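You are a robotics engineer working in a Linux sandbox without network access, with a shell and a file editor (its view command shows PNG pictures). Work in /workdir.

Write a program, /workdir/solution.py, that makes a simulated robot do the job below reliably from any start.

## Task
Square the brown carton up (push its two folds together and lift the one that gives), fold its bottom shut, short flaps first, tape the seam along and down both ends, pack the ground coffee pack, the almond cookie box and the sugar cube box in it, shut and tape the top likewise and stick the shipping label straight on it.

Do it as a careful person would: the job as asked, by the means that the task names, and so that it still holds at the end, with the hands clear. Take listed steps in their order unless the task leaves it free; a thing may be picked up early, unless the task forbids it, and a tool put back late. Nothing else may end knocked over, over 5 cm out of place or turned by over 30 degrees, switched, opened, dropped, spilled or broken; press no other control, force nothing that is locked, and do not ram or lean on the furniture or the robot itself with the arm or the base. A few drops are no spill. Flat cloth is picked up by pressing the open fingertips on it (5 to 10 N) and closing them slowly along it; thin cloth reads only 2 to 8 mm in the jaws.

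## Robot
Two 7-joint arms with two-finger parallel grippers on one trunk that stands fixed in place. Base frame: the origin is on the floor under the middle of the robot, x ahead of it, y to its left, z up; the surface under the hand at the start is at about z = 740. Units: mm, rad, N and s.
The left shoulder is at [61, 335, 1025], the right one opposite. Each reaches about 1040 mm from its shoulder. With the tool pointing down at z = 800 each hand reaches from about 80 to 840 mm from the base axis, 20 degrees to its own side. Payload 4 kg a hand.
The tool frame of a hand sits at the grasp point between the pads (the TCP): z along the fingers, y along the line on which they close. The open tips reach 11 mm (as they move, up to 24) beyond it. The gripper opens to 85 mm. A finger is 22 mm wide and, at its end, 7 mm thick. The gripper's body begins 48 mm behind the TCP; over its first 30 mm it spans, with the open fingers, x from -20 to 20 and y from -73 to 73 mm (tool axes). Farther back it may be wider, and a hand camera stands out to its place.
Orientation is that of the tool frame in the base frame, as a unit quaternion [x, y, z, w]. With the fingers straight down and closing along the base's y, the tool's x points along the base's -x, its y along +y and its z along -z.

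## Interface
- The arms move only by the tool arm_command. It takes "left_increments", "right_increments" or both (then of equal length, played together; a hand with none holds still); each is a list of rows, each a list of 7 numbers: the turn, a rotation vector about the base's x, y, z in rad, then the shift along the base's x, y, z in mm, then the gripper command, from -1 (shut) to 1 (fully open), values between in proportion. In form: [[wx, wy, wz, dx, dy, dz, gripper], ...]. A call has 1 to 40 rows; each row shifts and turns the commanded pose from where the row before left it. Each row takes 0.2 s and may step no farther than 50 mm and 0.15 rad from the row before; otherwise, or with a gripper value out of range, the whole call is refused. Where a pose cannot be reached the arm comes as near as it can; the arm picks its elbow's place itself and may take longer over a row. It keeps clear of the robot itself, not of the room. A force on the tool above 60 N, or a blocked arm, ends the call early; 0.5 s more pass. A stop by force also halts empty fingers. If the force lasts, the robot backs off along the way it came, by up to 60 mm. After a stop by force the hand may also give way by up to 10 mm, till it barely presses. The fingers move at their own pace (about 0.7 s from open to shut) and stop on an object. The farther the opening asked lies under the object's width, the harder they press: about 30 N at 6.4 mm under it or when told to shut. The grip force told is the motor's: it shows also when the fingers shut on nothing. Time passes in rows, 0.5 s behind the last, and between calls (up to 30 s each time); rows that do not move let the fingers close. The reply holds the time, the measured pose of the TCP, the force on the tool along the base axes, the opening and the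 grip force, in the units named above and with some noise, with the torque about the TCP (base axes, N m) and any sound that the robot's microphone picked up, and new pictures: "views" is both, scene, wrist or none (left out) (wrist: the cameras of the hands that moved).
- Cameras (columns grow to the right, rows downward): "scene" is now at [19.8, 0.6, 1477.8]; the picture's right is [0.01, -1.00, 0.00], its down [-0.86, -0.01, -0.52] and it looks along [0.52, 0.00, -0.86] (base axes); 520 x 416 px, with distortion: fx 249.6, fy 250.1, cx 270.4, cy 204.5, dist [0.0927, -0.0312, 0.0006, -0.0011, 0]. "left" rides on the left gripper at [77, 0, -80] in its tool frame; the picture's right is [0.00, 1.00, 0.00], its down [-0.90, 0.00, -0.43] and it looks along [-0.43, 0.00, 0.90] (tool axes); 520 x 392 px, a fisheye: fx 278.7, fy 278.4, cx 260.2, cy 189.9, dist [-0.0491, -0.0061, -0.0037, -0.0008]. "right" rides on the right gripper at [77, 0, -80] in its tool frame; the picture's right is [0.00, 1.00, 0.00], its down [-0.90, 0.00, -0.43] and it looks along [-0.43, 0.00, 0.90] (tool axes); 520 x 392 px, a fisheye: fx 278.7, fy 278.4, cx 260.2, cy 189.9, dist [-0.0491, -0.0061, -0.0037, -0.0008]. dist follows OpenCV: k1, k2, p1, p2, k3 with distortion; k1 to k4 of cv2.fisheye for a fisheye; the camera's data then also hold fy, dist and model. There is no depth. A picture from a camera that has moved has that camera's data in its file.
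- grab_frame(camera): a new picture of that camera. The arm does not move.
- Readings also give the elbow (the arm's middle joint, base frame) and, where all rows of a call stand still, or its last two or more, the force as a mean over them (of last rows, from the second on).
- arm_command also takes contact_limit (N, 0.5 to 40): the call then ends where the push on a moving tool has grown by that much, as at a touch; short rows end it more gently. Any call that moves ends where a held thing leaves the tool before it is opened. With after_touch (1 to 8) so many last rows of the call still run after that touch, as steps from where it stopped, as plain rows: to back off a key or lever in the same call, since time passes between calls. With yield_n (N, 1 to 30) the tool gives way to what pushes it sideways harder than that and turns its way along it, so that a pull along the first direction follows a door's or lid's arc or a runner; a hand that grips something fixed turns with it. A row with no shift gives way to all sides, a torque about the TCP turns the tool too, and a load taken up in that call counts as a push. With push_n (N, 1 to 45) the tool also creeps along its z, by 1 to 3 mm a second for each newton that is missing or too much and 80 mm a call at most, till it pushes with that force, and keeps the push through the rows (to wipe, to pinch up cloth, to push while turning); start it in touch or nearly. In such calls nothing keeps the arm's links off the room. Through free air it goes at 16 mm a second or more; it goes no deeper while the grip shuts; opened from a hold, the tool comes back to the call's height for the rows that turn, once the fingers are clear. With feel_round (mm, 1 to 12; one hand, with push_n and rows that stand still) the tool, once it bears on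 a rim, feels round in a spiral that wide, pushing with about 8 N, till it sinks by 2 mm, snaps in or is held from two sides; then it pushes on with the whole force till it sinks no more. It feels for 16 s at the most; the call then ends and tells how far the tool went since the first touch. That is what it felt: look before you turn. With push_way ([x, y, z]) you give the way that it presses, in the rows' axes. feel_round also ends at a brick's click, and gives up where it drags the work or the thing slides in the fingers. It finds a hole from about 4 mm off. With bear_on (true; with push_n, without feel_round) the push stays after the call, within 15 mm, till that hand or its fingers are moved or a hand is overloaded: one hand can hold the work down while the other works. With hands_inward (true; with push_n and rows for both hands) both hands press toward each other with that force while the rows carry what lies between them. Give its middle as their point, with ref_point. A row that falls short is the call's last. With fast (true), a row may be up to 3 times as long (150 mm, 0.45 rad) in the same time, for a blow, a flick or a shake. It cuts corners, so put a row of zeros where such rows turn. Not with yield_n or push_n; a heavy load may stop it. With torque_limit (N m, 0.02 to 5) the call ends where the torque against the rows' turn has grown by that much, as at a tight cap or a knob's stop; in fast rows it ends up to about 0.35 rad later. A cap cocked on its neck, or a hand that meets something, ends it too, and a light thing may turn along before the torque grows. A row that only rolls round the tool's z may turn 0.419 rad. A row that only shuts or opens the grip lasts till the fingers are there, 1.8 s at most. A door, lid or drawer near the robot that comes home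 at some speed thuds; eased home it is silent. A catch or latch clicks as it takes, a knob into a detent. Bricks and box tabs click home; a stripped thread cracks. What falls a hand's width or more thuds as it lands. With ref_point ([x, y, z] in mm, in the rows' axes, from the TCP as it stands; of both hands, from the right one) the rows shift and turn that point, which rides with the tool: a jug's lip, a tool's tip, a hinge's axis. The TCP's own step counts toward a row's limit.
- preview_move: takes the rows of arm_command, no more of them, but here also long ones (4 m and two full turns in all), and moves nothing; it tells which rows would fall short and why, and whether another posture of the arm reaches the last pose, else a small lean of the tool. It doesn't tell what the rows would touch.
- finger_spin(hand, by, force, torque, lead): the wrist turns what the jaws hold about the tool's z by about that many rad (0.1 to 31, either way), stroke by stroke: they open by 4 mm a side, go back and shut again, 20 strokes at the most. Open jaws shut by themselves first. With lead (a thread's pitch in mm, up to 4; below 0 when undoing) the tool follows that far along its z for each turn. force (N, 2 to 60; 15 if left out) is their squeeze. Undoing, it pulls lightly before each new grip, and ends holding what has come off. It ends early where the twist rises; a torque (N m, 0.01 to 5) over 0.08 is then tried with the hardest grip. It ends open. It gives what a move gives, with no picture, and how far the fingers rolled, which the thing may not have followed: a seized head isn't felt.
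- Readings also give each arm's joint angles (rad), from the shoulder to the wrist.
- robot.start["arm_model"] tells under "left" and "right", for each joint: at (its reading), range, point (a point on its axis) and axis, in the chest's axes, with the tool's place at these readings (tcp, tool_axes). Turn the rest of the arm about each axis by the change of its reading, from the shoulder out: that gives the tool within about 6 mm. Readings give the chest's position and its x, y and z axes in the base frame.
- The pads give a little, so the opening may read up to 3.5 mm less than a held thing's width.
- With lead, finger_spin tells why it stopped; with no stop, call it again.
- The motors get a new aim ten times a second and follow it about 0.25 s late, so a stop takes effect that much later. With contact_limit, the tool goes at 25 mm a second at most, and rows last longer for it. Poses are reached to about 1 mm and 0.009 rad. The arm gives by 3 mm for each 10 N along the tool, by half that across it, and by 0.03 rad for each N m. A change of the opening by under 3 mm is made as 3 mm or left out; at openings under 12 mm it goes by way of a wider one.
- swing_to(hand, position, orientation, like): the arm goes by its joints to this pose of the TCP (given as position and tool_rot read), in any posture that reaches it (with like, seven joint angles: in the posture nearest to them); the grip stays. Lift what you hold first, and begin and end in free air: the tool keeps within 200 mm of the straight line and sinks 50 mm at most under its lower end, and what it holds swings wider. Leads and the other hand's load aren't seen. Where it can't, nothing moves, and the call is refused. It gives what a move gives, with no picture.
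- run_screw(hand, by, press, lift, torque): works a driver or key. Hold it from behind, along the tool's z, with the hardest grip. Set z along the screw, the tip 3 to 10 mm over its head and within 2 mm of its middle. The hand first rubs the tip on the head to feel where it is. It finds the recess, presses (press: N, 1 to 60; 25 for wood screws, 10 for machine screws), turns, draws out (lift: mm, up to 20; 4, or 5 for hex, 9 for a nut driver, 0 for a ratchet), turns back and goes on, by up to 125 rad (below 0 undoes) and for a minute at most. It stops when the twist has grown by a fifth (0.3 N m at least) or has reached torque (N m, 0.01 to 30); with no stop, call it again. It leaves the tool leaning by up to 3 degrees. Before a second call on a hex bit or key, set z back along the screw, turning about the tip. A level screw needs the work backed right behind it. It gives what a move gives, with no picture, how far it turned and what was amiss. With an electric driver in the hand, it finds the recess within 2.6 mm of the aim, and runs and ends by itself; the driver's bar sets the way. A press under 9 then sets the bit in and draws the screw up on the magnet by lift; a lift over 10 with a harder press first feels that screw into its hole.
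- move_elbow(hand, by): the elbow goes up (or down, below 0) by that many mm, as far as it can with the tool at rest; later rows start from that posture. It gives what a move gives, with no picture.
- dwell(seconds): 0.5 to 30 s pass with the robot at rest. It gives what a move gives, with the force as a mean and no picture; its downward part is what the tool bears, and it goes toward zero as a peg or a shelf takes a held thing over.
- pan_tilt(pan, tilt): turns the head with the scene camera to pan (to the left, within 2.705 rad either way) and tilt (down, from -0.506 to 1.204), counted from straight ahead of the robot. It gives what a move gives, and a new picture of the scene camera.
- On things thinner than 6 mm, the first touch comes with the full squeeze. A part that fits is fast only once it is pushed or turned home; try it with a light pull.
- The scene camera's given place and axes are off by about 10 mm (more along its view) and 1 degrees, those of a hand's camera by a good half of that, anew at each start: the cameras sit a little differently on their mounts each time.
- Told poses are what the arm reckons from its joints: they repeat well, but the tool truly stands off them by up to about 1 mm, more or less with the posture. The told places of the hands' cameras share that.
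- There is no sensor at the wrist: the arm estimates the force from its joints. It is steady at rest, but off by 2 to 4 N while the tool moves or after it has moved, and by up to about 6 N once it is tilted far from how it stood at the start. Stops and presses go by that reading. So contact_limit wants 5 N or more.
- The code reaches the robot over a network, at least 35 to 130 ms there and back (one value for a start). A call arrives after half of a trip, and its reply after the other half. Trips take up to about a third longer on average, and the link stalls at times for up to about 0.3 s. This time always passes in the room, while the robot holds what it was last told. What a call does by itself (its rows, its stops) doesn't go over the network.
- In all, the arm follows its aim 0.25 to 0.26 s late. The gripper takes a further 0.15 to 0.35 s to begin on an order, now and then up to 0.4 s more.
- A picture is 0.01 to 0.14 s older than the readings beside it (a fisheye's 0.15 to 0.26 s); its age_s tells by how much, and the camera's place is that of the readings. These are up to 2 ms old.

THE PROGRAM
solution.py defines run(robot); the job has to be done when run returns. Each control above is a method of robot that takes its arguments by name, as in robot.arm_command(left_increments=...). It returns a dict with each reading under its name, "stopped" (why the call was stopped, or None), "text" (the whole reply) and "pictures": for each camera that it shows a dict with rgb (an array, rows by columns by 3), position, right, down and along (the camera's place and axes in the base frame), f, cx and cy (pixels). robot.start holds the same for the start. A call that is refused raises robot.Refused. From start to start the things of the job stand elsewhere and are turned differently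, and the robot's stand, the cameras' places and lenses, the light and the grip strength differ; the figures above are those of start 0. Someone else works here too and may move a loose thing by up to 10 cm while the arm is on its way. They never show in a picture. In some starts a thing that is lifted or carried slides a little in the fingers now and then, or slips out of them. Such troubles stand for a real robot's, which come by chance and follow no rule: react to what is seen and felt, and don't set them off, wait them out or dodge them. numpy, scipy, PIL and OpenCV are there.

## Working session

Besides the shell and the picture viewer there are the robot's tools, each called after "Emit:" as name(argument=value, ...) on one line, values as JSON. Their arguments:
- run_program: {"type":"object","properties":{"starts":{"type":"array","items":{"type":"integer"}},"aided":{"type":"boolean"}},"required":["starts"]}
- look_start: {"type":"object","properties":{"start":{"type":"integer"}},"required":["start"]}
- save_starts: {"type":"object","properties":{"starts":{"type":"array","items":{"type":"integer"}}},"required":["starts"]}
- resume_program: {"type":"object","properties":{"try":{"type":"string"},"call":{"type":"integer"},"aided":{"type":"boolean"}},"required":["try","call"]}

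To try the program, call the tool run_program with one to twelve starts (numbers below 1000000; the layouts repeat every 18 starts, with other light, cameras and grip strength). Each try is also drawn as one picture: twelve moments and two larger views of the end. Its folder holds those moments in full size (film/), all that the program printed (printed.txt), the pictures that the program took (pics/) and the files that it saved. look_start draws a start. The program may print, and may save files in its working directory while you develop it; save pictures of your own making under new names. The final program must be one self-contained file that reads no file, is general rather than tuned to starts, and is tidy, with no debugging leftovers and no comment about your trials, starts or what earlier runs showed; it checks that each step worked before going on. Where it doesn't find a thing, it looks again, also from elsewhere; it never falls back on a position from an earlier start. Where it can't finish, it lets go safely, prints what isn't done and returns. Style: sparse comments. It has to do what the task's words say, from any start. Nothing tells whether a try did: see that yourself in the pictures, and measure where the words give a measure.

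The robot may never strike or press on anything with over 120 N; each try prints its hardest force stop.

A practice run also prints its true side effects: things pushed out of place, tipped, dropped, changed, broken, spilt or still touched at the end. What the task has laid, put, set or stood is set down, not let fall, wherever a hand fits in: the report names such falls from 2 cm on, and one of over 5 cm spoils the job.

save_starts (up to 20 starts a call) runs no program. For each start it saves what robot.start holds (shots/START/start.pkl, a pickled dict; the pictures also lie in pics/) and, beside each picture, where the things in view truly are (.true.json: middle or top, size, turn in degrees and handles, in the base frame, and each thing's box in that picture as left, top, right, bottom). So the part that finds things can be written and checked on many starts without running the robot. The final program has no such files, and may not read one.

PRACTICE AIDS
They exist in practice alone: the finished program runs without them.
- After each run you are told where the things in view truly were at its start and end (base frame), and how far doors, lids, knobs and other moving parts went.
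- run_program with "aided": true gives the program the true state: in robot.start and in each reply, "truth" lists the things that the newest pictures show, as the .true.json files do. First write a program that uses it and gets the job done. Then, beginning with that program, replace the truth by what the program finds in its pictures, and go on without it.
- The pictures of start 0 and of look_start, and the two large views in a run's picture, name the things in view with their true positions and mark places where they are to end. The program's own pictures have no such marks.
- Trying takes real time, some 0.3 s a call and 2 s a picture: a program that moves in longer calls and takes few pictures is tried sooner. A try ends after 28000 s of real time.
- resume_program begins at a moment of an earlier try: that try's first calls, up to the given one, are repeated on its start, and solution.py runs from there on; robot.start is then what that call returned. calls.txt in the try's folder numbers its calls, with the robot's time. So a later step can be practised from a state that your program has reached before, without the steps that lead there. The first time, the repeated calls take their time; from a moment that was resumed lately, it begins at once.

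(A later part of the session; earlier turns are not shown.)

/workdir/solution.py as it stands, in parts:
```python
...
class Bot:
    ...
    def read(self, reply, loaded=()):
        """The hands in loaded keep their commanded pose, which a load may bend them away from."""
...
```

```bash
cd /workdir; sed -n 401,860p solution.py
```

```text
    "open carton": [np.vstack([block(-104, 104, -74, 74, 0, 178), block(-104, 104, -128, 128, 150, 165)])],
    **{name: [block(-a / 2, a / 2, -b / 2, b / 2, 0, c)] for name, (a, b, c) in GOODS.items()},
}


def middle(name, place):
    return place.at(70 * (name == "flat carton"), 0)


def outline(a0, a1, b0, b1, z, spacing=25):
    a, b = (np.linspace(lo, hi, int((hi - lo) / spacing) + 2) for lo, hi in ((a0, a1), (b0, b1)))
    return vec(*[(i, j, z) for i in a for j in (b0, b1)], *[(i, j, z) for j in b[1:-1] for i in (a0, a1)])


def filled(a0, a1, b0, b1, z, spacing=25):
    a, b = (np.linspace(lo, hi, int((hi - lo) / spacing) + 2) for lo, hi in ((a0, a1), (b0, b1)))
    return vec(*itertools.product(a, b, [z]))


def footprint(size, z=12):
    return filled(-size[0] / 2, size[0] / 2, -size[1] / 2, size[1] / 2, z)


def hand_points(pose):
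    """Points on the hand's hull: fingers, knuckles, camera and wrist."""
    p, R, opening = pose
    w = opening / 2
    cuts = ((0, -11, 11, w + 7), (30, -11, 11, w + 12), (35, -20, 20, w + 17), (60, -20, 20, min(73, w + 40)), (95, -20, 20, min(73, w + 61)),
            (105, -58, 97, 22), (145, -58, 97, 22), (145, -45, 45, 45), (215, -45, 45, 45), (285, -45, 45, 45))
    points = np.vstack([outline(x0, x1, -y, y, tip(opening) - back, 45) for back, x0, x1, y in cuts])
    return p + points @ R.T


class Room:
    """The things on the table, as obstacles."""

    def __init__(self, places):
        self.planes = [ConvexHull(place.put(part)).equations for name, place in places.items() for part in BULK[name]]

    def gap(self, points):
        """The least distance of each set of points (the last but one axis) from the things."""
        return np.min([(points @ e[:, :3].T + e[:, 3]).max(-1).min(-1) for e in self.planes], 0)


def ground(places):
    """A function for how deep points lie within the part of the table that the things show to be there."""
    feet = [place.put(block(-60, 200, -50, 50, 0, 0) if name == "flat carton" else np.vstack(BULK[name])) for name, place in places.items()]
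    e = ConvexHull(np.vstack(feet)[:, :2]).equations
    return lambda points: -(points[..., :2] @ e[:, :2].T + e[:, 2]).max(-1)


LENS, LENS_AXES = vec(77, 0, -80), tool((-0.43, 0, 0.9027), Y)


def climb(score, x, steps, sizes=(1, 0.3)):
    """Where the score is greatest near x."""
    x = np.asarray(x, float)
    for size in sizes:
        simplex = x + size * np.vstack([0 * x, np.diag(steps)])
        x = minimize(lambda v: -score(v), x, method="Nelder-Mead", options={"initial_simplex": simplex, "xatol": 0.1, "fatol": np.inf}).x
    return x


def paint(canvas, uv, value=1):
    cv2.fillConvexPoly(canvas, cv2.convexHull(np.round(np.clip(uv, -3e4, 3e4) * 16).astype(np.int32)), value, cv2.LINE_8, 4)


class View:
    """A picture with the camera that took it."""

    def __init__(self, pic):
        self.rgb = np.asarray(pic["rgb"])
        self.eye = vec(*pic["position"])
        self.axes = Rot.from_matrix(np.column_stack([pic["right"], pic["down"], pic["along"]])).as_matrix()
        self.f, self.c = vec(pic["f"], pic.get("fy", pic["f"])), vec(pic["cx"], pic["cy"])
        self.k, self.fisheye = np.append(pic.get("dist", []), np.zeros(5)), pic.get("model") == "fisheye"
        self.tool = self.axes @ LENS_AXES.T
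        self.tcp = self.eye - self.tool @ LENS
        self.maps = {}

    def mounted(self, error):
        """The view with its camera shifted (mm) and turned about the fingertips (degrees), both in its own axes."""
        view, pivot = copy.copy(self), (vec(0, 0, 8) - LENS) @ LENS_AXES
        view.axes = self.axes @ cv2.Rodrigues(np.radians(error[3:]))[0]
        view.eye = self.eye + self.axes @ (error[:3] + pivot) - view.axes @ pivot
        return view

    def project(self, points):
        x, y, z = np.moveaxis((points - self.eye) @ self.axes, -1, 0)
        k = self.k
        if self.fisheye:
            r = np.maximum(np.hypot(x, y), 1e-9)
            t = np.minimum(np.arctan2(r, z), 1.5)
            s = t * (1 + t**2 * (k[0] + t**2 * (k[1] + t**2 * (k[2] + t**2 * k[3])))) / r
            return np.stack([x * s, y * s], -1) * self.f + self.c
        x, y = x / np.maximum(z, 1e-3), y / np.maximum(z, 1e-3)
        r = np.minimum(x * x + y * y, 2.6)
        s = 1 + r * (k[0] + r * (k[1] + r * k[4]))
        return np.stack([x * s + 2 * k[2] * x * y + k[3] * (r + 2 * x * x), y * s + k[2] * (r + 2 * y * y) + 2 * k[3] * x * y], -1) * self.f + self.c

    def sample(self, points, image):
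        uv = np.atleast_2d(self.project(points).astype(np.float32).T).T
        return cv2.remap(image, uv[..., 0], uv[..., 1], cv2.INTER_LINEAR).reshape(points.shape[:-1] + image.shape[2:])

    def hues(self, cast=(0, 0)):
        """Red over green, green over blue and the brightness, as logarithms; a channel that is saturated counts as the brightest."""
        log = np.log(cv2.GaussianBlur(self.rgb.astype(np.float32), (0, 0), 0.7) + 6)
        balanced = log + np.float32([-cast[0], 0, cast[1]])
        light = balanced.max(2, keepdims=True)
        r, g, b = (balanced + (light - balanced) * np.clip((log - 5.49) / 0.06, 0, 1)).transpose(2, 0, 1)
        return r - g, g - b, np.minimum(light[..., 0] + 0.06, log.max(2))

    def classify(self, cast, opening=None):
        """Maps that tell from -1 to 1 whether a pixel is of a kind; they are 0 where the hand's own fingers are."""
        u, w, light = self.hues(cast)
        least, chroma = np.minimum.reduce, np.hypot(u, w)
        ink = cv2.morphologyEx(light, cv2.MORPH_BLACKHAT, np.ones((21, 21), np.uint8))
        maps = {"red": (u - 1.2 * np.abs(w) - 0.12) / 0.1, "yellow": least([w - 1.7 * u - 0.1, w - np.interp(light, (4.7, 5.3), (0.62, 0.27))]) / 0.1, "blue": (-u - w - 0.22) / 0.12,
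                "orange": least([(u + w - 0.66) / 0.1, (w - 0.7 * u) / 0.08, (3 * u - w) / 0.08]),
                "brown": least([(u - 0.095) / 0.04, (w - 0.11) / 0.06, (w - 0.6 * u) / 0.05, (2.6 * u - w) / 0.05]),
                "black": least([(4.6 - light) / 0.25, (0.3 - chroma) / 0.1]), "white": least([(light - 5.1) / 0.2, (0.18 - chroma) / 0.06]),
                "ink": (ink - 0.3) / 0.2, "any": 1 + 0 * u}
        for kind in ("red", "yellow", "blue"):
            maps[kind] = np.maximum(maps[kind], np.clip((light - 5.25) / 0.2, 0, 0.7) - 1)
        seen = np.ones(u.shape, np.float32)
        if self.fisheye:
            seen[np.hypot(*(np.indices(u.shape).T - self.c[::-1]).T) > 262] = 0
            for part in finger_parts(opening):
                paint(seen, self.project(self.tcp + part @ self.tool.T), 0)
        self.maps = {kind: np.clip(m, -1, 1) * seen for kind, m in maps.items()}
        return self


def colour_cast(views):
    """The hue in which a camera shows the steel table, which is the coldest large surface in the work area."""
    table = Place(0, 0, 0).put(filled(380, 850, -450, 100, 0, 6))
    samples = np.vstack([view.sample(table, np.dstack(view.hues())) for view in views])
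    hues = samples[(samples[:, 2] > 4.4) & (samples[:, 2] < 5.48), :2]
    if len(hues) < 50:
        return vec(0.06, 0.09)
    grey = hues.sum(1) <= np.percentile(hues.sum(1), 35)
    for _ in range(3):
        grey = (np.abs(hues - np.median(hues[grey], 0)) < (0.11, 0.13)).all(1)
    return np.median(hues[grey], 0)


def finger_parts(opening):
    w, z = opening / 2, tip(opening)
    pad = np.vstack([block(-13, 11, w - 0.7, w + 8, z - 42, z - 1), block(-10, 8, w, w + 14, z - 42, z - 5)])
    link = np.vstack([block(-15, 15, w + 2, w + 36, z - 52, z - 41), block(-17, 17, 0, min(72, w + 60), -75, -68)])
    return [part * (1, s, 1) for part in (pad, link) for s in (1, -1)]


def mount_error(views):
    """How a hand's camera sits off its told place, from the outline of the open fingertips."""
    view, bright = views[0], np.max([v.rgb.max(2) for v in views], 0).astype(np.float32)
    edges = (((10, 44.5, 8.8), (10, 49, 8.8), Z), ((10, 50.3, 7), (10, 50.3, 2), Y), ((6, 42.1, 9), (-8, 42.4, 9), -Y), ((-12, 43.5, 5), (-12, 43.4, -16), -Y))
    rim = np.vstack([np.linspace(a, b, 10) * (1, s, 1) for a, b, _ in edges for s in (1, -1)]) @ view.tool.T + view.tcp
    out = np.repeat([n * (1, s, 1) for _, _, n in edges for s in (1, -1)], 10, 0) @ view.tool.T

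    def error(x):
        return vec(*x[:3], 0, 0, x[3])

    def contrast(x, width):
        outside, inside = view.mounted(error(x)).sample(np.array([rim + out * width, rim - out * width]), bright)
        return float(np.tanh((outside - inside) / 120).mean())
    x = max(itertools.product(*[range(-18, 19, 3)] * 3, [0]), key=lambda x: contrast(x, 2.5))
    for width in (2, 1, 0.5):
        x = climb(lambda x: contrast(x, width), x, (1.5, 1.5, 1.5, 0.7))
    return error(x)


class Sight:
    """A view's maps around some points, redrawn as a plain pinhole picture, in which convex parts can be tried."""

    def __init__(self, view, points, coarse=1):
        self.eye, self.axes = view.eye, tool(points.mean(0) - view.eye, view.axes[:, 0])
        self.f, self.corner = view.f[0] / coarse, 0
        uv = np.clip(self.project(points), -1.6 * self.f, 1.6 * self.f)
        self.corner, self.size = uv.min(0), np.ptp(uv, axis=0).astype(int) + 2
        pixels = (np.indices(self.size).T + self.corner) / self.f
        rays = self.eye + np.dstack([pixels, np.ones(self.size[::-1])]) @ self.axes.T
        uv = view.project(rays).astype(np.float32)
        self.maps = {kind: cv2.remap(cv2.blur(m, (coarse | 1,) * 2), uv, None, cv2.INTER_LINEAR) for kind, m in view.maps.items()}

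    def project(self, points):
        q = (points - self.eye) @ self.axes
        return q[:, :2] / np.maximum(q[:, 2:], 1) * self.f - self.corner

    def score(self, parts):
        """How well the parts (kind, weight, points), the later before the earlier, agree with the picture; their area in view; their whole area."""
        shapes = [self.project(points) for _, _, points in parts]
        uv = np.vstack(shapes)
        (a, b), (c, d) = np.clip(uv.min(0), 0, self.size - 1).astype(int), np.clip(uv.max(0) + 2, 1, self.size).astype(int)
        canvas = np.zeros((d - b, c - a), np.uint8)
        for k, uv in enumerate(shapes):
            paint(canvas, uv - (a, b), k + 1)
        sums = np.zeros(3)
        for k, (kind, weight, _) in enumerate(parts):
            own = canvas == k + 1
            sums += weight * self.maps[kind][b:d, a:c][own].sum(), abs(weight) * self.maps["any"][b:d, a:c][own].sum(), abs(weight) * own.sum()
        return sums


def halo(kind, size, z, middle=0, width=20):
    return kind, -0.5, block(middle - size[0] / 2 - width, middle + size[0] / 2 + width, -size[1] / 2 - width, size[1] / 2 + width, z, z)


def on_leaflet(weight, up, across, height, width):
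    return "ink", weight, vec(*[(13 + 0.45 * t, b, 0.89 * t) for t in (up - height / 2, up + height / 2) for b in (across - width / 2, across + width / 2)])


def goods_looks(kind, a, b, c):
    body = block(-a / 2, a / 2, -b / 2, b / 2, 0, c)
    return [halo(kind, (a, b), c / 2), (kind, 0.5, body), (kind, 2, body[1::2]), (kind, 0.6, block(7 - a / 2, a / 2 - 7, 7 - b / 2, b / 2 - 7, c, c))]


COLOUR = dict(zip(GOODS, ("red", "yellow", "blue")))
LOOKS = {
    "flat carton": [halo("brown", (341, 241), 5, 70.5), ("brown", 1, block(-99, 240, -120.5, 120.5, 2, 10)),
                    *(("ink", 6, block(37, 42, 52 * s, 120 * s, 11, 11)) for s in (1, -1))],
    "tape gun": [("red", 1, block(-152, -26, -27.5, -6.5, 14, 44)), ("orange", 1, drum(36, 10, 54, 5, 53, 24)), ("red", 1, drum(36, 10, 37, 54, 54, 24))],
    "label": [halo("black", (110, 120), 15, 30), ("black", 1, block(-25, 85, -60, 60, 0, 18)), ("black", 1, block(-15, 39, -45, 45, 0, 72)),
              ("any", 0, block(-15, 39, -45, 45, 75, 75)), ("white", 1, block(-50, 50, -29, 29, 75, 75))],
    "leaflet": [*(on_leaflet(-0.5, up, 0, 85, 410) for up in (47, 132, 217)), *(on_leaflet(1, 217, b, 55, 48) for b in (150, 50, -50, -150)),
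                *(on_leaflet(1, 132, b, 50, 66) for b in (150, 50, -50)), *(on_leaflet(1, 47, b, 55, 85) for b in (100, -100))],
    **{name: goods_looks(COLOUR[name], *size) for name, size in GOODS.items()},
}
YAWS = {"flat carton": range(-150, 21, 10), "tape gun": range(0, 360, 10), "label": range(-72, 73, 8), "leaflet": range(-72, 73, 8),
        **{name: range(0, 180, 10) for name in GOODS}}


def tube_looks(lean=8):
    """The squared carton lying on a short wall; it leans to the left."""
    walls = block(-121, 121, -73, 73, 0, 208 * cosd(lean))
    return [halo("brown", (242, 146 + 208 * sind(lean)), 200), ("brown", 1, walls + np.outer(walls[:, 2] - 103, Y * sind(lean)))]


def open_looks(rim, far, near, splay, skew):
    """The open carton; its short flaps stand out by the angles far and near, its long ones by splay, give or take skew."""
    parts = [("brown", 1, block(-104, 104, -74, 74, rim - 60, rim - 2))]
    for out, angle in zip((X, -X, Y, -Y), (far, near, splay + skew, splay - skew)):
        half, away, z = (68, 102, rim - 4) if out[0] else (99, 72, rim)
        axes = np.array([np.cross(Z, out), out * cosd(angle) - Z * sind(angle), Z * cosd(angle) + out * sind(angle)])
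        parts.append(("brown", 1, block(-half, half, -2, 2, 0, 70) @ axes + out * away + Z * z))
    return parts


def open_shape(rim, short, splay):
    """What a fit of the open carton needs if its flaps stand out by about those angles."""
    return lambda *angles: open_looks(rim, *angles), (short, 3 - short / 10), (short, 3 - short / 10), (splay, 3 + abs(splay) / 3), (0, 3)


def shut_looks(top, taped):
    """The shut carton; its seam is a dark line or lies under tape."""
    seam = ("orange", 0.5, block(-104, 104, -24, 24, top, top)) if taped else ("ink", 8, block(-98, 98, -0.8, 0.8, top, top))
    return [halo("brown", (208, 148), top, 0, 12), ("any", 0, block(-108, 108, -78, 78, 0, top - 60)), ("brown", 1, block(-104, 104, -74, 74, top - 90, top)), seam]


def label_looks(z):
    return [halo("white", (100, 58), z, 0, 10), ("white", 1, block(-50, 50, -29, 29, z, z)), ("white", 0.2, block(-45, 45, -25, 25, z, z))]


def placed(parts, place, shear=0):
    return [(kind, weight, place.put(points + np.outer(points[:, 1], X * sind(shear)))) for kind, weight, points in parts]


def match(views, shape, start, steps, margin=30):
    """Refines the numbers in start till the parts shape(numbers) suit the views; gives them, the agreement (up to 1) and the score."""
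    start, steps = np.asarray(start, float), np.asarray(steps, float)
    around = (np.vstack([points for _, _, points in shape(start)])[:, None] + margin * block(-1, 1, -1, 1, 0, 0)).reshape(-1, 3)

    def score(x, least=-1):
        parts = [part for part in shape(x) if part[1] >= least]
        return np.sum([sight.score(parts) for sight in sights], 0)
    x = start
    for coarse in (3, 1):
        sights = [Sight(view, around, coarse) for view in views]
        stiff = 3e-4 * score(start)[1]
        x = climb(lambda x: score(x)[0] - stiff * (((x - start) / steps)**2).sum(), x, steps * coarse / 3)
    total, seen, whole = np.transpose([score(x), score(x, 0)])
    agreement, of_body = total / np.maximum(seen, 0.4 * whole / len(views) + 1)
    return x, min(agreement, 2 * of_body), total[0] / (whole[0] + 1)


def candidates(view, parts, centre, reach, yaws):
    """The few places around centre at which the parts, as seen from above, suit a view best."""
    grid = centre * (1, 1, 0) + Z * TABLE + np.moveaxis(np.mgrid[-reach - 250:reach + 251:5, -reach - 250:reach + 251:5, :1], 0, -1)[:, :, 0]
    plans = [view.sample(grid + Z * (points[:, 2].mean() + points[:, 2].max()) / 2, view.maps[kind]) * weight for kind, weight, points in parts]
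    half, found = int(max(np.hypot(*points[:, :2].T).max() for _, _, points in parts) / 5) + 1, []
    for yaw in yaws:
        stencil = np.zeros((2 * half + 1,) * 2, np.uint8)
        for k, (_, _, points) in enumerate(parts):
            paint(stencil, (points @ rot(Z, yaw).T)[:, 1::-1] / 5 + half, k + 1)
        score = sum(cv2.filter2D(plan, -1, np.float32(stencil == k + 1), borderType=cv2.BORDER_CONSTANT) for k, plan in enumerate(plans))[50:-50, 50:-50]
        i, j = np.unravel_index(score.argmax(), score.shape)
        found.append((-score[i, j], Place(*grid[50 + i, 50 + j, :2], yaw)))
    out = []
    for _, place in sorted(found, key=lambda f: f[0]):
        if all(norm(place.c - p.c) > 40 or abs(wrap(place.yaw - p.yaw)) > 35 for p in out):
            out.append(place)
    return out[:3]


def locate(views, parts, guesses):
    """The fits (agreement, place) of the parts near the guesses, the best first."""
    fits = [match(views, lambda x: placed(parts, Place(*x)), (*g.c[:2], g.yaw), (8, 8, 4)) for g in guesses]
    return [(agreement, Place(*x)) for x, agreement, _ in sorted(fits, key=lambda f: -f[2])]


def gun_in_hand(view):
    """How the gun sits in the hand, from the circles on its roll, and how sharp they are."""
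    log = np.log(cv2.GaussianBlur(view.rgb.astype(np.float32), (0, 0), 0.8) + 6)
    circle = vec(*[(cosd(t), sind(t), 0) for t in range(0, 360, 5)])
    radii, heights = vec(14.1, 36.2, 38.7, 54.3)[:, None, None], vec(3.9, 0, 0, 0)[:, None, None]
    rings = (("red", 28, 1), ("red", 35, 1), ("orange", 41, 1), ("orange", 46, 1), ("orange", 52, 1), ("orange", 57, -0.5))

    def world(x, points):
        return view.tcp + (x[:3] + points @ Gun(droop=x[3]).R) @ view.tool.T

    def colours(x):
        return sum(view.sample(world(x, circle * r), view.maps[kind]).mean() * w for kind, r, w in rings)

    def sharpness(x, width):
        points = world(x, np.array([circle * (radii + w) + Z * heights for w in (-width, width)]))
        inside, outside = view.sample(points.reshape(2, -1, 3), log).reshape(2, 4, -1, 3)
        seen = view.sample(points.reshape(2, -1, 3), view.maps["any"]).min(0).reshape(4, -1) > 0.99
        step = np.vstack([(outside - inside)[:3].sum(-1) * [[-1], [-1], [1]], np.abs(outside - inside)[3].sum(-1)])
        return float(((np.tanh(step / 0.7) * seen).sum(1) / np.maximum(seen.sum(1), 25)).mean())
    fits = []
    for droop in (2, 13, 24, 35):
        x = max(itertools.product(range(48, 105, 5), [-27], range(-40, 61, 5)), key=lambda x: colours(vec(*x, droop)))
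        x = climb(lambda x: colours(vec(*x, droop)), x, (3, 2, 3), (1,))
        fits.append(climb(lambda x: sharpness(x, 1.2), (*x, droop), (2, 1.5, 2, 3)))
    x = max(fits, key=lambda x: sharpness(x, 1.2))
    x = climb(lambda x: sharpness(x, 0.5), x, (0.5, 0.5, 0.5, 1.5))
    return Gun(vec(36.3, 10, 25.5) - Gun(droop=x[3]).R @ x[:3], x[3]), sharpness(x, 0.8)


class Eyes:
    """Finds things in the cameras' pictures. Where a thing isn't seen, the answer is None."""

    def __init__(self, bot):
        self.bot = bot
        self.error, self.cast = {"scene": np.zeros(6)}, {}
        self.samples = {h: [View(bot.last["pictures"][h])] for h in HANDS}
        self.overview, self.rough = None, {}

    def grab(self, cam):
        reply = self.bot.robot.grab_frame(camera=cam)
        return View(reply["pictures"][cam])

    def calibrate(self, h, view):
        """Learns from the first few pictures of the open hand how its camera sits and how it shows colours."""
        if len(self.samples[h]) < 5 and self.bot.width[h] > 84:
            self.samples[h].append(view)
            self.error[h] = mount_error(self.samples[h])
            self.cast[h] = colour_cast(self.samples[h])

    def view(self, cam):
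        view = self.grab(cam)
        if cam in HANDS:
            self.calibrate(cam, view)
        if cam not in self.cast:
            self.cast[cam] = colour_cast([view])
        return view.mounted(self.error[cam]).classify(self.cast[cam], self.bot.width.get(cam))

    def sightings(self, view, name):
        """Where on the table the head's camera seems to see a thing."""
        centre, reach = (vec(900, -200, 0), 350) if name == "leaflet" else (vec(720, -150, 0), 520)
        return [place for agreement, place in locate([view], LOOKS[name], candidates(view, LOOKS[name], centre, reach, YAWS[name])) if agreement > 0.3]

    def survey(self):
        for h in HANDS:
            self.view(h)
        self.overview = self.view("scene")
        self.rough = {name: place for name in LOOKS for place in self.sightings(self.overview, name)[:1]}
        return dict(self.rough)

    def align(self, places):
        """Corrects the head's camera by the places that the hands' cameras found, and gives the leaflet's place as it then shows."""
        pairs = [(middle(n, self.rough[n]), middle(n, p)) for n, p in places.items() if n in self.rough and n != "leaflet"]
        rough, exact = np.moveaxis(vec(*pairs) + Z * 25, 1, 0)
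        pixels = self.overview.project(rough)

        def misfit(error):
            return np.append((self.overview.mounted(error).project(exact) - pixels) / 0.7, error / (8, 8, 15, 1, 1, 1))
        self.error["scene"] = least_squares(misfit, np.zeros(6), loss="cauchy", f_scale=2).x
        return next(iter(self.sightings(self.overview.mounted(self.error["scene"]), "leaflet")), None)

    def cloth(self, points):
        """The share of the points on the table at which the head's camera saw the red of the napkin."""
        return float((self.overview.mounted(self.error["scene"]).sample(points, self.overview.maps["red"]) > 0).mean())

    def search(self, name):
        """Yields the sightings of a thing as the head looks this way and that."""
        for pan, tilt in ((0, 1.03), (-0.5, 0.9), (0.5, 0.9), (0, 0.7)):
            self.bot.read(self.bot.robot.pan_tilt(pan=pan, tilt=tilt), HANDS)
            yield from self.sightings(self.view("scene"), name)[:2]

    def find(self, name, guess, cams):
        """The place of a thing that lies within a good hand's width of the guess."""
        views, parts = [self.view(cam) for cam in cams], LOOKS[name]
        agreement, place = locate(views, parts, [guess, *(c for view in views for c in candidates(view, parts, guess.c, 130, YAWS[name]))])[0]
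        if name in GOODS:
            place = place.moved(0, 0, 180 * round((guess.yaw - place.yaw) / 180))
        return place if agreement > (0.2 if name in GOODS else 0.45) else None

    def carton(self, cam, guess, looks, *free, least=0.45):
        """The carton's place; looks makes its parts from the free numbers, each given as (usual value, spread)."""
        view, (values, spreads) = self.view(cam), np.reshape(free, (-1, 2)).T

        def fit(g):
            return match([view], lambda x: placed(looks(*x[4:]), Place(*x[:3]), x[3]), (*g.c[:2], g.yaw, 0, *values), (8, 8, 4, 2, *spreads), 50)[:2]
        x, agreement = fit(guess)
        if agreement < max(least, 0.65):
            others = map(fit, candidates(view, looks(*values), guess.c, 120, guess.yaw + np.arange(-30, 31, 10)))
            x, agreement = max([(x, agreement + 0.05), *others], key=lambda f: f[1])
        return Place(*x[:3]) if agreement > least else None

    def slip(self, h, name):
        """How far one of the goods has slid lengthwise in the hand (tool axes), and how much lower it hangs."""
        view, size = self.view(h), GOODS[name]
        p, R, _ = grasp_pose(Place(0, 0, 0), size)
        centre = Z * size[2] / 2

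        def shape(x):
            moved = [(kind, weight, (points - centre) @ rot(Y, x[3]).T + x[:3] + centre + Z * TABLE) for kind, weight, points in LOOKS[name][1:]]
            return [(kind, weight, view.tcp + (points - p) @ R @ view.tool.T) for kind, weight, points in moved]
        x, agreement, _ = match([view], shape, (0, 0, 0, 0), (8, 1, 3, 5))
        return (x[0] * R[0], max(0, size[0] / 2 * abs(sind(x[3])) - x[2])) if agreement > 0.3 else None

    def packed(self, h, name, box):
        """Tells whether the colour of one of the goods shows inside the carton."""
        view = self.view(h)
        area = (view.sample(box.put(filled(-95, 95, -65, 65, 55, 4)), view.maps[COLOUR[name]]) > 0).mean() * 190 * 130
        return area > 1200

    def taped(self, box, top):
        """Tells whether tape, which has more colour than the card, lies all along the seam under the right hand's camera."""
        view = self.view("right")
        u, w, _ = view.hues()
        on, *beside = (view.sample(box.put(np.linspace((-90, b, top), (90, b, top), 19)), u + w) for b in (0, -45, 45))
        return np.percentile(on - np.mean(beside, 0), 20) > 0.12

    def label(self, guess, z):
        """The place of the label, which is about z over the table, under the right hand's camera."""
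        agreement, place = locate([self.view("right")], label_looks(z), [guess])[0]
        return place if agreement > 0.18 and norm(place.c - guess.c) < 50 else None

    def gun(self):
        gun, sharpness = gun_in_hand(self.view("right"))
        return gun if sharpness > 0.55 else None


STAND_HOLD, FLIP_HOLD = ((52, 0), 35, 1), ((0, 18), 45, 2)
RIM_UP, RIM_DOWN, FLOOR, SHOVE, SPLAY = 106, 172, 8, 165, 60


def press_pose(h, flat, turn, z):
```

```bash
cd /workdir; sed -n '1515,$p' solution.py
```

```text
            return gun.at(*GUN_GRIP[:2], 29 + GUN_GRIP[2] + z), gun.R @ FORWARD, 55
        for _ in range(5):
            bot.travel({"right": [grip(110), grip(0), grip(250)]}, 960, settle=1)
            if not self.refind("tape gun", ["right"]):
                continue
            bot.go("right", grip(50))
            if not bot.go("right", grip(0), step=8, touch=15) and 16 < bot.jaws("right", 0, 6) < 28:
                self.gun_home = self.gun_home or self.places["tape gun"]
                bot.go("right", (*grip(150)[:2], 0), step=35, settle=2)
                if bot.width["right"] > 10:
                    self.gun = self.eyes.gun()
                    if self.gun:
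                        return
                    bot.go("right", (*grip(0)[:2], 0), step=10, settle=1)
            bot.jaws("right", 55)
        raise Trouble("the tape gun can't be taken")

    def lower_gun(self):
        """Lowers the gun onto its place; if its nose hangs, it turns level in the fingers as it lands."""
        bot, gun = self.bot, self.gun
        home, self.places["tape gun"] = self.gun_home.moved(0.3 * gun.droop, 0), self.gun_home

        def grip(z):
            return home.at(*gun.p[:2], max(29 + gun.p[2], 27) + z), home.R @ FORWARD, 0
        hang = 205 * sind(max(gun.droop, 0))
        bot.travel({"right": [grip(250), grip(0)]}, carrying=True)
        bot.go("right", grip(hang + 20), carrying=True)
        bot.go("right", grip(0), step=10, settle=1)
        bot.jaws("right", 55)
        bot.shift("right", Z * 110, settle=1)

    def return_gun(self):
        """Brings the gun back to where it was taken from, also from where it has fallen."""
        for _ in range(4):
            with contextlib.suppress(Slipped):
                if self.gun and self.bot.width["right"] > 10:
                    self.lower_gun()
            self.gun = None
            self.refind("tape gun", ["right"])
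            place, home = self.places["tape gun"], self.gun_home or self.places["tape gun"]
            if norm(place.c - home.c) < 30 and abs(wrap(place.yaw - home.yaw)) < 15:
                self.gun_home = None
                return
            self.fetch_gun()
        raise Trouble("the tape gun can't be put back")

    def roll(self, *marks, **how):
        """Moves the gun's roller through marks (along, height, lean); gives how far it is held off the last, along the carton's axes."""
        self.bot.go("right", *(self.gun.slewed(self.gun.pose(self.box, *m)) for m in marks), carrying=True, strict=False, **how)
        return self.box.local(self.gun.roller(self.bot.p["right"], self.bot.R["right"])) - (marks[-1][0], 0, marks[-1][1])

    def lay(self, *marks, step):
        """Rolls through the marks; tells whether tape was heard to come off the roll."""
        since = len(self.bot.heard)
        self.roll(*marks, step=step, settle=2)
        return "rip" in self.bot.heard[since:]

    def bear(self, along, z, lean, least, most):
        """Moves the roller against an end wall till the arm gives by least and the tape is heard to stick, or by most; gives its mark and offset."""
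        out, shut, since = math.copysign(1, along), self.bot.width["right"], len(self.bot.heard)
        for _ in range(16):
            off = self.roll((along, z, lean), step=4, settle=2)
            if out * off[0] > (least if "rip" in self.bot.heard[since:] else most) or self.bot.width["right"] > shut + 1.5:
                return along, off
            along -= out * (1.5 if out * off[0] > 2 else 3)
        raise Trouble("the tape gun doesn't meet the carton")

    def tail(self, along, start, end, lean, *give):
        """Lays tape on an end wall from one height to another; gives the roller's last mark and where it touches."""
        out = math.copysign(1, along)
        for firmer in (1.5, 3, 4.5):
            mark, off = self.bear(along, start, lean, *give)
            last = (mark - out * firmer, end - np.clip(off[2], -9, 4), lean)
            if self.lay(last, step=5):
                return last, mark + off[0]
            along = mark + off[0] + out * 3
            self.roll((along, *last[1:]), (along, start, lean), step=8)
        raise Trouble("the tape doesn't stick to the carton's end")

    def tape_far_end(self, top):
        """Sticks the tape to the far wall and rolls it up onto the top; gives the roller's height there."""
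        self.bot.travel({"right": self.gun.course(self.box, top, FAR_LEAN)}, carrying=True)
        self.roll((142, top + 20, FAR_LEAN), (132, top - TAIL, FAR_LEAN), step=30, settle=2)
        self.gun = self.eyes.gun() or self.gun
        (far, _, _), touch = self.tail(118, top - TAIL, top - 3, FAR_LEAN, 4.5, 9)
        self.box, far = self.box.moved(touch - ROLLER_END, 0), far - touch + ROLLER_END
        over = top + (6 if top > RIM_DOWN else 3)
        self.roll((far, top, FAR_LEAN), (far - 2, over - 2, FAR_LEAN), (far - 6, over, FAR_LEAN), (80, over, FAR_LEAN), step=4, settle=2)
        return over + np.clip(self.roll((78, over, FAR_LEAN), settle=1)[2] - 4.5, -4, 4)

    def tape_near_end(self, top, over):
        """Rolls the tape round the edge and down the near wall, and tilts the gun till its blade cuts; tells whether it stayed whole till then."""
        sag = self.roll((-105, over, NEAR_LEAN), (-113, over - 1, NEAR_LEAN), (-118, top - 2, NEAR_LEAN), (-118, top - 6, NEAR_LEAN), step=3, settle=2)[2]
        (near, z, _), _ = self.tail(-114, top - 9 - np.clip(sag, -6, 3), top - TAIL, NEAR_LEAN, 2.2, 3.5)
        whole = "snap" not in self.bot.heard
        for push, lean in ((0, -47), (0, -42), (0, -38), (1, -35), (3, -32), (3, -50), (5, -40), (7, -30)):
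            self.roll((near + push, z, lean), step=6, settle=2)
            if self.bot.heard.rfind("snap") > self.bot.heard.rfind("rip"):
                return whole
        raise Trouble("the tape isn't cut")

    def lay_strip(self, rim):
        """Tapes the seam from the far wall to the near one, while the left hand holds the carton; tells whether the tape ran through."""
        bot, top, pressing = self.bot, rim + 4, self.bot.pose("left")
        self.fetch_gun()
        if norm(bot.p["left"] - pressing[0]) > 30:
            return False
        if norm(bot.pose("left")[0] - pressing[0]) > 0.5:
            bot.go("left", pressing, step=6, settle=2)
        bot.heard = ""
        over = self.tape_far_end(top)
        self.roll((76, over, FAR_LEAN))
        box, side = self.box, side_pose(self.box, rim)
        around = (side[0] + box.e2 * 40 - box.e1 * 60 + Z * 60, tool(-Z - box.e2 * 0.5, -box.e1 - box.e2), 85)
        bot.play({"left": [shifted(bot.pose("left"), Z * 27), around, shifted(side, Z * 15)], "right": [bot.pose("right")]}, carrying="right")
        bot.go("left", shifted(side, -Z * 19), step=10, settle=2)
        self.gun = self.eyes.gun() or self.gun
        along = self.lay((0, over, FAR_LEAN), (-96, over - 1.5, NEAR_LEAN), step=8)
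        whole = self.tape_near_end(top, over - 1.5) and along
        self.roll((-135, top - TAIL, -38), step=8)
        self.roll((-135, top - 30, -30, -120), (-80, top + 20, -25, -170), step=30)
        bot.go("left", shifted(side, Z * 30 + box.e2 * 30), shifted(side, Z * 100 + box.e2 * 80))
        return whole

    def tape(self, rim):
        """Lays a strip of tape; if it isn't whole, the flaps are pressed shut again for another one."""
        for _ in range(3):
            try:
                whole = self.lay_strip(rim)
            except Trouble as trouble:
                print("The taping was broken off: %s." % trouble)
                whole = False
            self.return_gun()
            if whole and self.taped(rim + 4):
                return
            self.hold_seam(rim)
        raise Trouble("the seam isn't taped")

    def drag(self, name, room):
        bot, size = self.bot, GOODS[name]
        choice = dragging(bot.arm, room, self.depth, self.places[name], size)
        if not choice:
            raise Trouble("the %s is out of reach" % name)
        h, R, d = choice

        def over(z):
            return drag_pose(R, self.places[name], size, z)
        self.park(OTHER[h])
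        bot.travel({h: [over(110), over(0), shifted(over(0), d), shifted(over(110), d)]}, 990, settle=1)
        if self.refind(name, [h]):
            bot.go(h, over(15), step=30)
            if bot.go(h, over(-8), step=4, touch=5):
                bot.go(h, shifted(bot.pose(h), -Z * 3), shifted(bot.pose(h), d - Z * 3), step=8, settle=1)
                self.places[name] = Place(*(self.places[name].c + d)[:2], self.places[name].yaw)
            bot.go(h, over(15), over(110), settle=1)
            self.refind(name, [h])

    def pick(self, name, then=()):
        """Takes one of the goods with a hand that also reaches the poses in then, and tells which; one that lies badly is dragged first."""
        bot, size = self.bot, GOODS[name]

        def grasp(z):
            return grasp_pose(self.places[name], size, z)
        for _ in range(8):
            room = Room({**self.others(name), **({"open carton": self.box} if self.box else {})})
            choice = grasping(bot.arm, room, self.places[name], size, then)
            if not choice:
                self.drag(name, room)
                continue
            h, self.places[name] = choice
            self.park(OTHER[h])
            bot.travel({h: [grasp(85), grasp(0), grasp(200)]}, 990, settle=1)
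            if not self.refind(name, [h]):
                continue
            bot.go(h, grasp(35))
            if not bot.go(h, grasp(0), step=8, touch=10) and abs(bot.jaws(h, size[1] - 8) + 1.5 - size[1]) < 5:
                self.loaded = (h,)
                bot.go(h, (*grasp(215)[:2], bot.grip[h]), step=35, settle=1, carrying=True)
                return h
            bot.jaws(h, size[1] + 18)
        raise Trouble("the %s can't be taken" % name)

    def put_down(self, h, name, pose, height):
        """Brings one of the goods from that height over the pose down to it, till it touches, and lets go."""
        bot, down = self.bot, (*pose[:2], self.bot.grip[h])
        bot.travel({h: [shifted(down, Z * height), down]}, 965, settle=1, carrying=True)
        if bot.width[h] < GOODS[name][1] - 6:
            raise Slipped("the %s slipped out" % name)
        slid, hang = self.eyes.slip(h, name) or (0 * Z, 15)
        down = shifted(down, -down[1] @ slid)
        bot.go(h, shifted(down, Z * height), shifted(down, Z * (20 + hang)), step=20, carrying=True)
        bot.go(h, shifted(down, -Z * 8), step=4, touch=6)
        bot.jaws(h, GOODS[name][1] + 12)
        self.loaded = ()
        bot.shift(h, Z * height, step=30, settle=1)

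    def stow(self, name, along, level):
        for _ in range(6):
            try:
                pose = stow_pose(self.box, GOODS[name], along, level)
                h = self.pick(name, [shifted(pose, Z * (200 - level))])
                self.put_down(h, name, pose, 200 - level)
            except Slipped:
                self.withdraw()
                self.overlook(RIM_UP + 70)
                h = "right"
            self.box = self.eyes.carton(h, self.box, *open_shape(RIM_UP, 0, SPLAY * 2 / 3)) or self.box
            if self.eyes.packed(h, name, self.box):
                del self.places[name]
                return
            self.peer(name)
        raise Trouble("the %s doesn't get into the carton" % name)

    def pack(self):
        coffee, cookies, sugar = GOODS
        self.stow(coffee, 36, FLOOR)
        self.stow(cookies, -36, FLOOR)
        self.stow(sugar, 31, FLOOR + GOODS[coffee][2])
        self.see_open(RIM_UP, SPLAY * 2 / 3)

    def take_label(self, goal, top):
        """Takes the label by its free end with the left hand."""
        bot = self.bot
        for _ in range(4):
            self.peer("label")
            self.park("right")
            label = self.places["label"]
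            way = label_path(label, self.box)
            bot.travel({"left": way}, 960)
            bot.go("left", way[1], settle=1)
            if norm((self.eyes.find("label", label, ["left"]) or label).c - label.c) < 22:
                break
            bot.go("left", way[0])
        else:
            raise Trouble("the label can't be taken")
        beside, on, _ = label_poses(label, goal, top)
        bot.go("left", beside, step=25)
        bot.go("left", on, step=10, settle=1)
        bot.jaws("left", 0, 5)
        bot.shift("left", Z * 20, step=7)
        bot.go("left", (*shifted(dipped(on, 125, 27), -label.e1 * 20)[:2], 0), step=30, settle=1)

    def aim_label(self, goal, top):
        """Shows the label to the right hand's camera, and gives the left hand's pose that holds it straight, just over the goal."""
        bot, inward = self.bot, goal.moved(0, -20)
        lay = label_poses(self.places["label"], goal, top)[2]
        self.park("right")
        bot.travel({"left": [dipped(lay, 80, 20), shifted(lay, Z * 30), lay, shifted(lay, -goal.e1 * 40)]}, 930, step=35)
        bot.go("left", shifted(lay, Z * 30 + inward.c - goal.c), step=25, strict=False)
        bot.travel({"right": [overlook_pose(inward, top + 20)]}, 1000, settle=1)
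        held = self.eyes.label(inward, top + 32)
        if not held:
            return None
        turn = rot(Z, goal.yaw - held.yaw)
        return goal.c + turn @ (bot.p["left"] - held.c) * (1, 1, 0) + Z * (lay[0][2] - TABLE), turn @ lay[1], 0

    def stick_label(self, lay, goal, top):
        """Pins the label's far end to the carton with the right hand while the left one slips out from under it; gives its place if it stays."""
        bot = self.bot
        finger = tips_at(tool(-Z + goal.e2 * 0.6, -goal.e2), goal.at(25, -5, top), 0, 11)
        bot.travel({"right": [shifted(finger, Z * 80 - goal.e2 * 50), finger]}, 960)
        bot.go("left", shifted(lay, Z * 30), lay, step=8, settle=1)
        bot.go("right", shifted(finger, Z * 25), shifted(finger, Z * 12), step=25)
        bot.go("right", shifted(finger, -Z * 10), step=4, touch=8)
        bot.shift("right", -Z * 4.5, settle=3)
        bot.go("left", (lay[0] + Z * 1.5, lay[1], 16), settle=3)
        bot.shift("left", -goal.e1 * 40, step=6, strict=False)
        bot.play({"left": [dipped(shifted(bot.pose("left"), goal.e1 * 15), 60, 20)], "right": [shifted(finger, Z * 40)]}, strict=False)
        bot.go("left", tips_at(tool(-Z - goal.e2 * 0.5, goal.e1), goal.at(20, 180, top + 110), 0), strict=False)
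        bot.go("right", overlook_pose(goal, top - 20), settle=1)
        return self.eyes.label(goal, top + 2)

    def label(self):
        """Sticks the label on a long flap and presses it all over."""
        bot, top = self.bot, RIM_UP + 4
        spot = labelling_place(bot.arm, self.places, self.box)
        if spot is not self.box:
            self.turn(spot)
        goal, lay, stuck = self.box.moved(0, 38), None, None
        for _ in range(4):
            if not lay:
                self.take_label(goal, top)
            lay = self.aim_label(goal, top)
            stuck = lay and self.stick_label(lay, goal, top)
            if stuck:
                break
        else:
            raise Trouble("the label doesn't stay on the carton")
        for along in (36, 0, -36):
            dab = tips_at(tool(-Z, goal.e1), stuck.at(along, 0, top), 26)
            bot.go("right", shifted(dab, Z * 25), shifted(dab, Z * 8), step=25)
            bot.go("right", shifted(dab, -Z * 12), step=4, touch=8)
            bot.go("right", shifted(bot.pose("right"), -Z * 3), shifted(dab, Z * 25), step=15)
        bot.travel({"right": [overlook_pose(goal, top - 20)]}, 900, settle=1)
        stuck = self.eyes.label(stuck, top)
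        self.park(*HANDS)
        if not stuck or abs(stuck.yaw - goal.yaw) > 8:
            raise Trouble("the label doesn't lie straight on the carton")

    def withdraw(self):
        """Opens the hands that held something and lifts them."""
        hands, self.loaded = self.loaded, ()
        self.bot.play({h: [(*self.bot.aim[h], 85)] for h in hands}, settle=3)
        self.bot.play({h: [raised(h, shifted(self.bot.pose(h), Y * SIDE[h] * 40 * (len(hands) - 1)), SAFE)] for h in hands}, strict=False)

    def let_go(self):
        """Sets down what the hands hold and takes them out of the way."""
        bot = self.bot
        if self.loaded:
            bot.play({h: [shifted(bot.pose(h), Z * (TABLE + 25 - bot.p[h][2]))] for h in self.loaded}, step=8, touch=8, strict=False)
            self.withdraw()
        for h in HANDS:
            bot.go(h, raised(h, bot.pose(h), SAFE + 60), strict=False)
        if self.gun and bot.width["right"] > 10:
            self.lower_gun()
        self.park(*HANDS)

    def steps(self):
        return (("finding the things", lambda: (self.survey(), self.clear())), ("squaring the carton", self.square), ("standing it bottom up", self.stand),
                ("folding the bottom", lambda: (self.spread(RIM_DOWN, 45), self.shut(RIM_DOWN, 30))), ("taping the bottom", lambda: self.tape(RIM_DOWN)),
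                ("turning the carton over", self.flip), ("opening the top", lambda: self.spread(RIM_UP, 85)), ("packing", self.pack),
                ("folding the top", lambda: self.shut(RIM_UP, SPLAY)), ("taping the top", lambda: self.tape(RIM_UP)), ("labelling", self.label))


def run(robot):
    job = Job(robot)
    steps = job.steps()
    for k, (_, step) in enumerate(steps):
        try:
            step()
        except Exception as trouble:
            print("Stopped: %s. Not done: %s." % (trouble, ", ".join(name for name, _ in steps[k:])))
            with contextlib.suppress(Trouble, robot.Refused):
                job.let_go()
            return
```

```bash
cd /workdir; cp solution.py tmp/final_v1.py; python3 - <<'E'
import ast,re,builtins
s=open('solution.py').read(); t=ast.parse(s)
names=[n.name for n in ast.walk(t) if isinstance(n,(ast.FunctionDef,ast.ClassDef))]
for n in t.body:
    if isinstance(n,ast.Assign):
        names+=[x.id for tg in n.targets for x in ast.walk(tg) if isinstance(x,ast.Name)]
print('unused',[n for n in names if len(re.findall(r'\b'+n+r'\b',s))<2])
# unused locals
for f in ast.walk(t):
    if isinstance(f,ast.FunctionDef):
        st={x.id for x in ast.walk(f) if isinstance(x,ast.Name) and isinstance(x.ctx,ast.Store)}|{a.arg for a in f.args.args}
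        ld={x.id for x in ast.walk(f) if isinstance(x,ast.Name) and isinstance(x.ctx,ast.Load)}
        u=st-ld-{'_','self'}
        if u: print(f.name,u)
alln={x.id for x in ast.walk(t) if isinstance(x,ast.Name) and isinstance(x.ctx,ast.Store)}|{a.arg for x in ast.walk(t) if isinstance(x,ast.arguments) for a in x.args+x.kwonlyargs+[y for y in (x.vararg,x.kwarg) if y]}|set(names)|set(dir(builtins))|{'contextlib','copy','itertools','math','re','cv2','np','least_squares','minimize','ConvexHull','Rot','trouble'}
print('undefined',{x.id for x in ast.walk(t) if isinstance(x,ast.Name) and isinstance(x.ctx,ast.Load)}-alln)
print('comments',[l for l in s.splitlines() if '#' in l]); print(max(map(len,s.splitlines())))
E
```

```text
unused []
first_easy {'cost'}
squaring_place {'y'}
undefined set()
comments []
182
```

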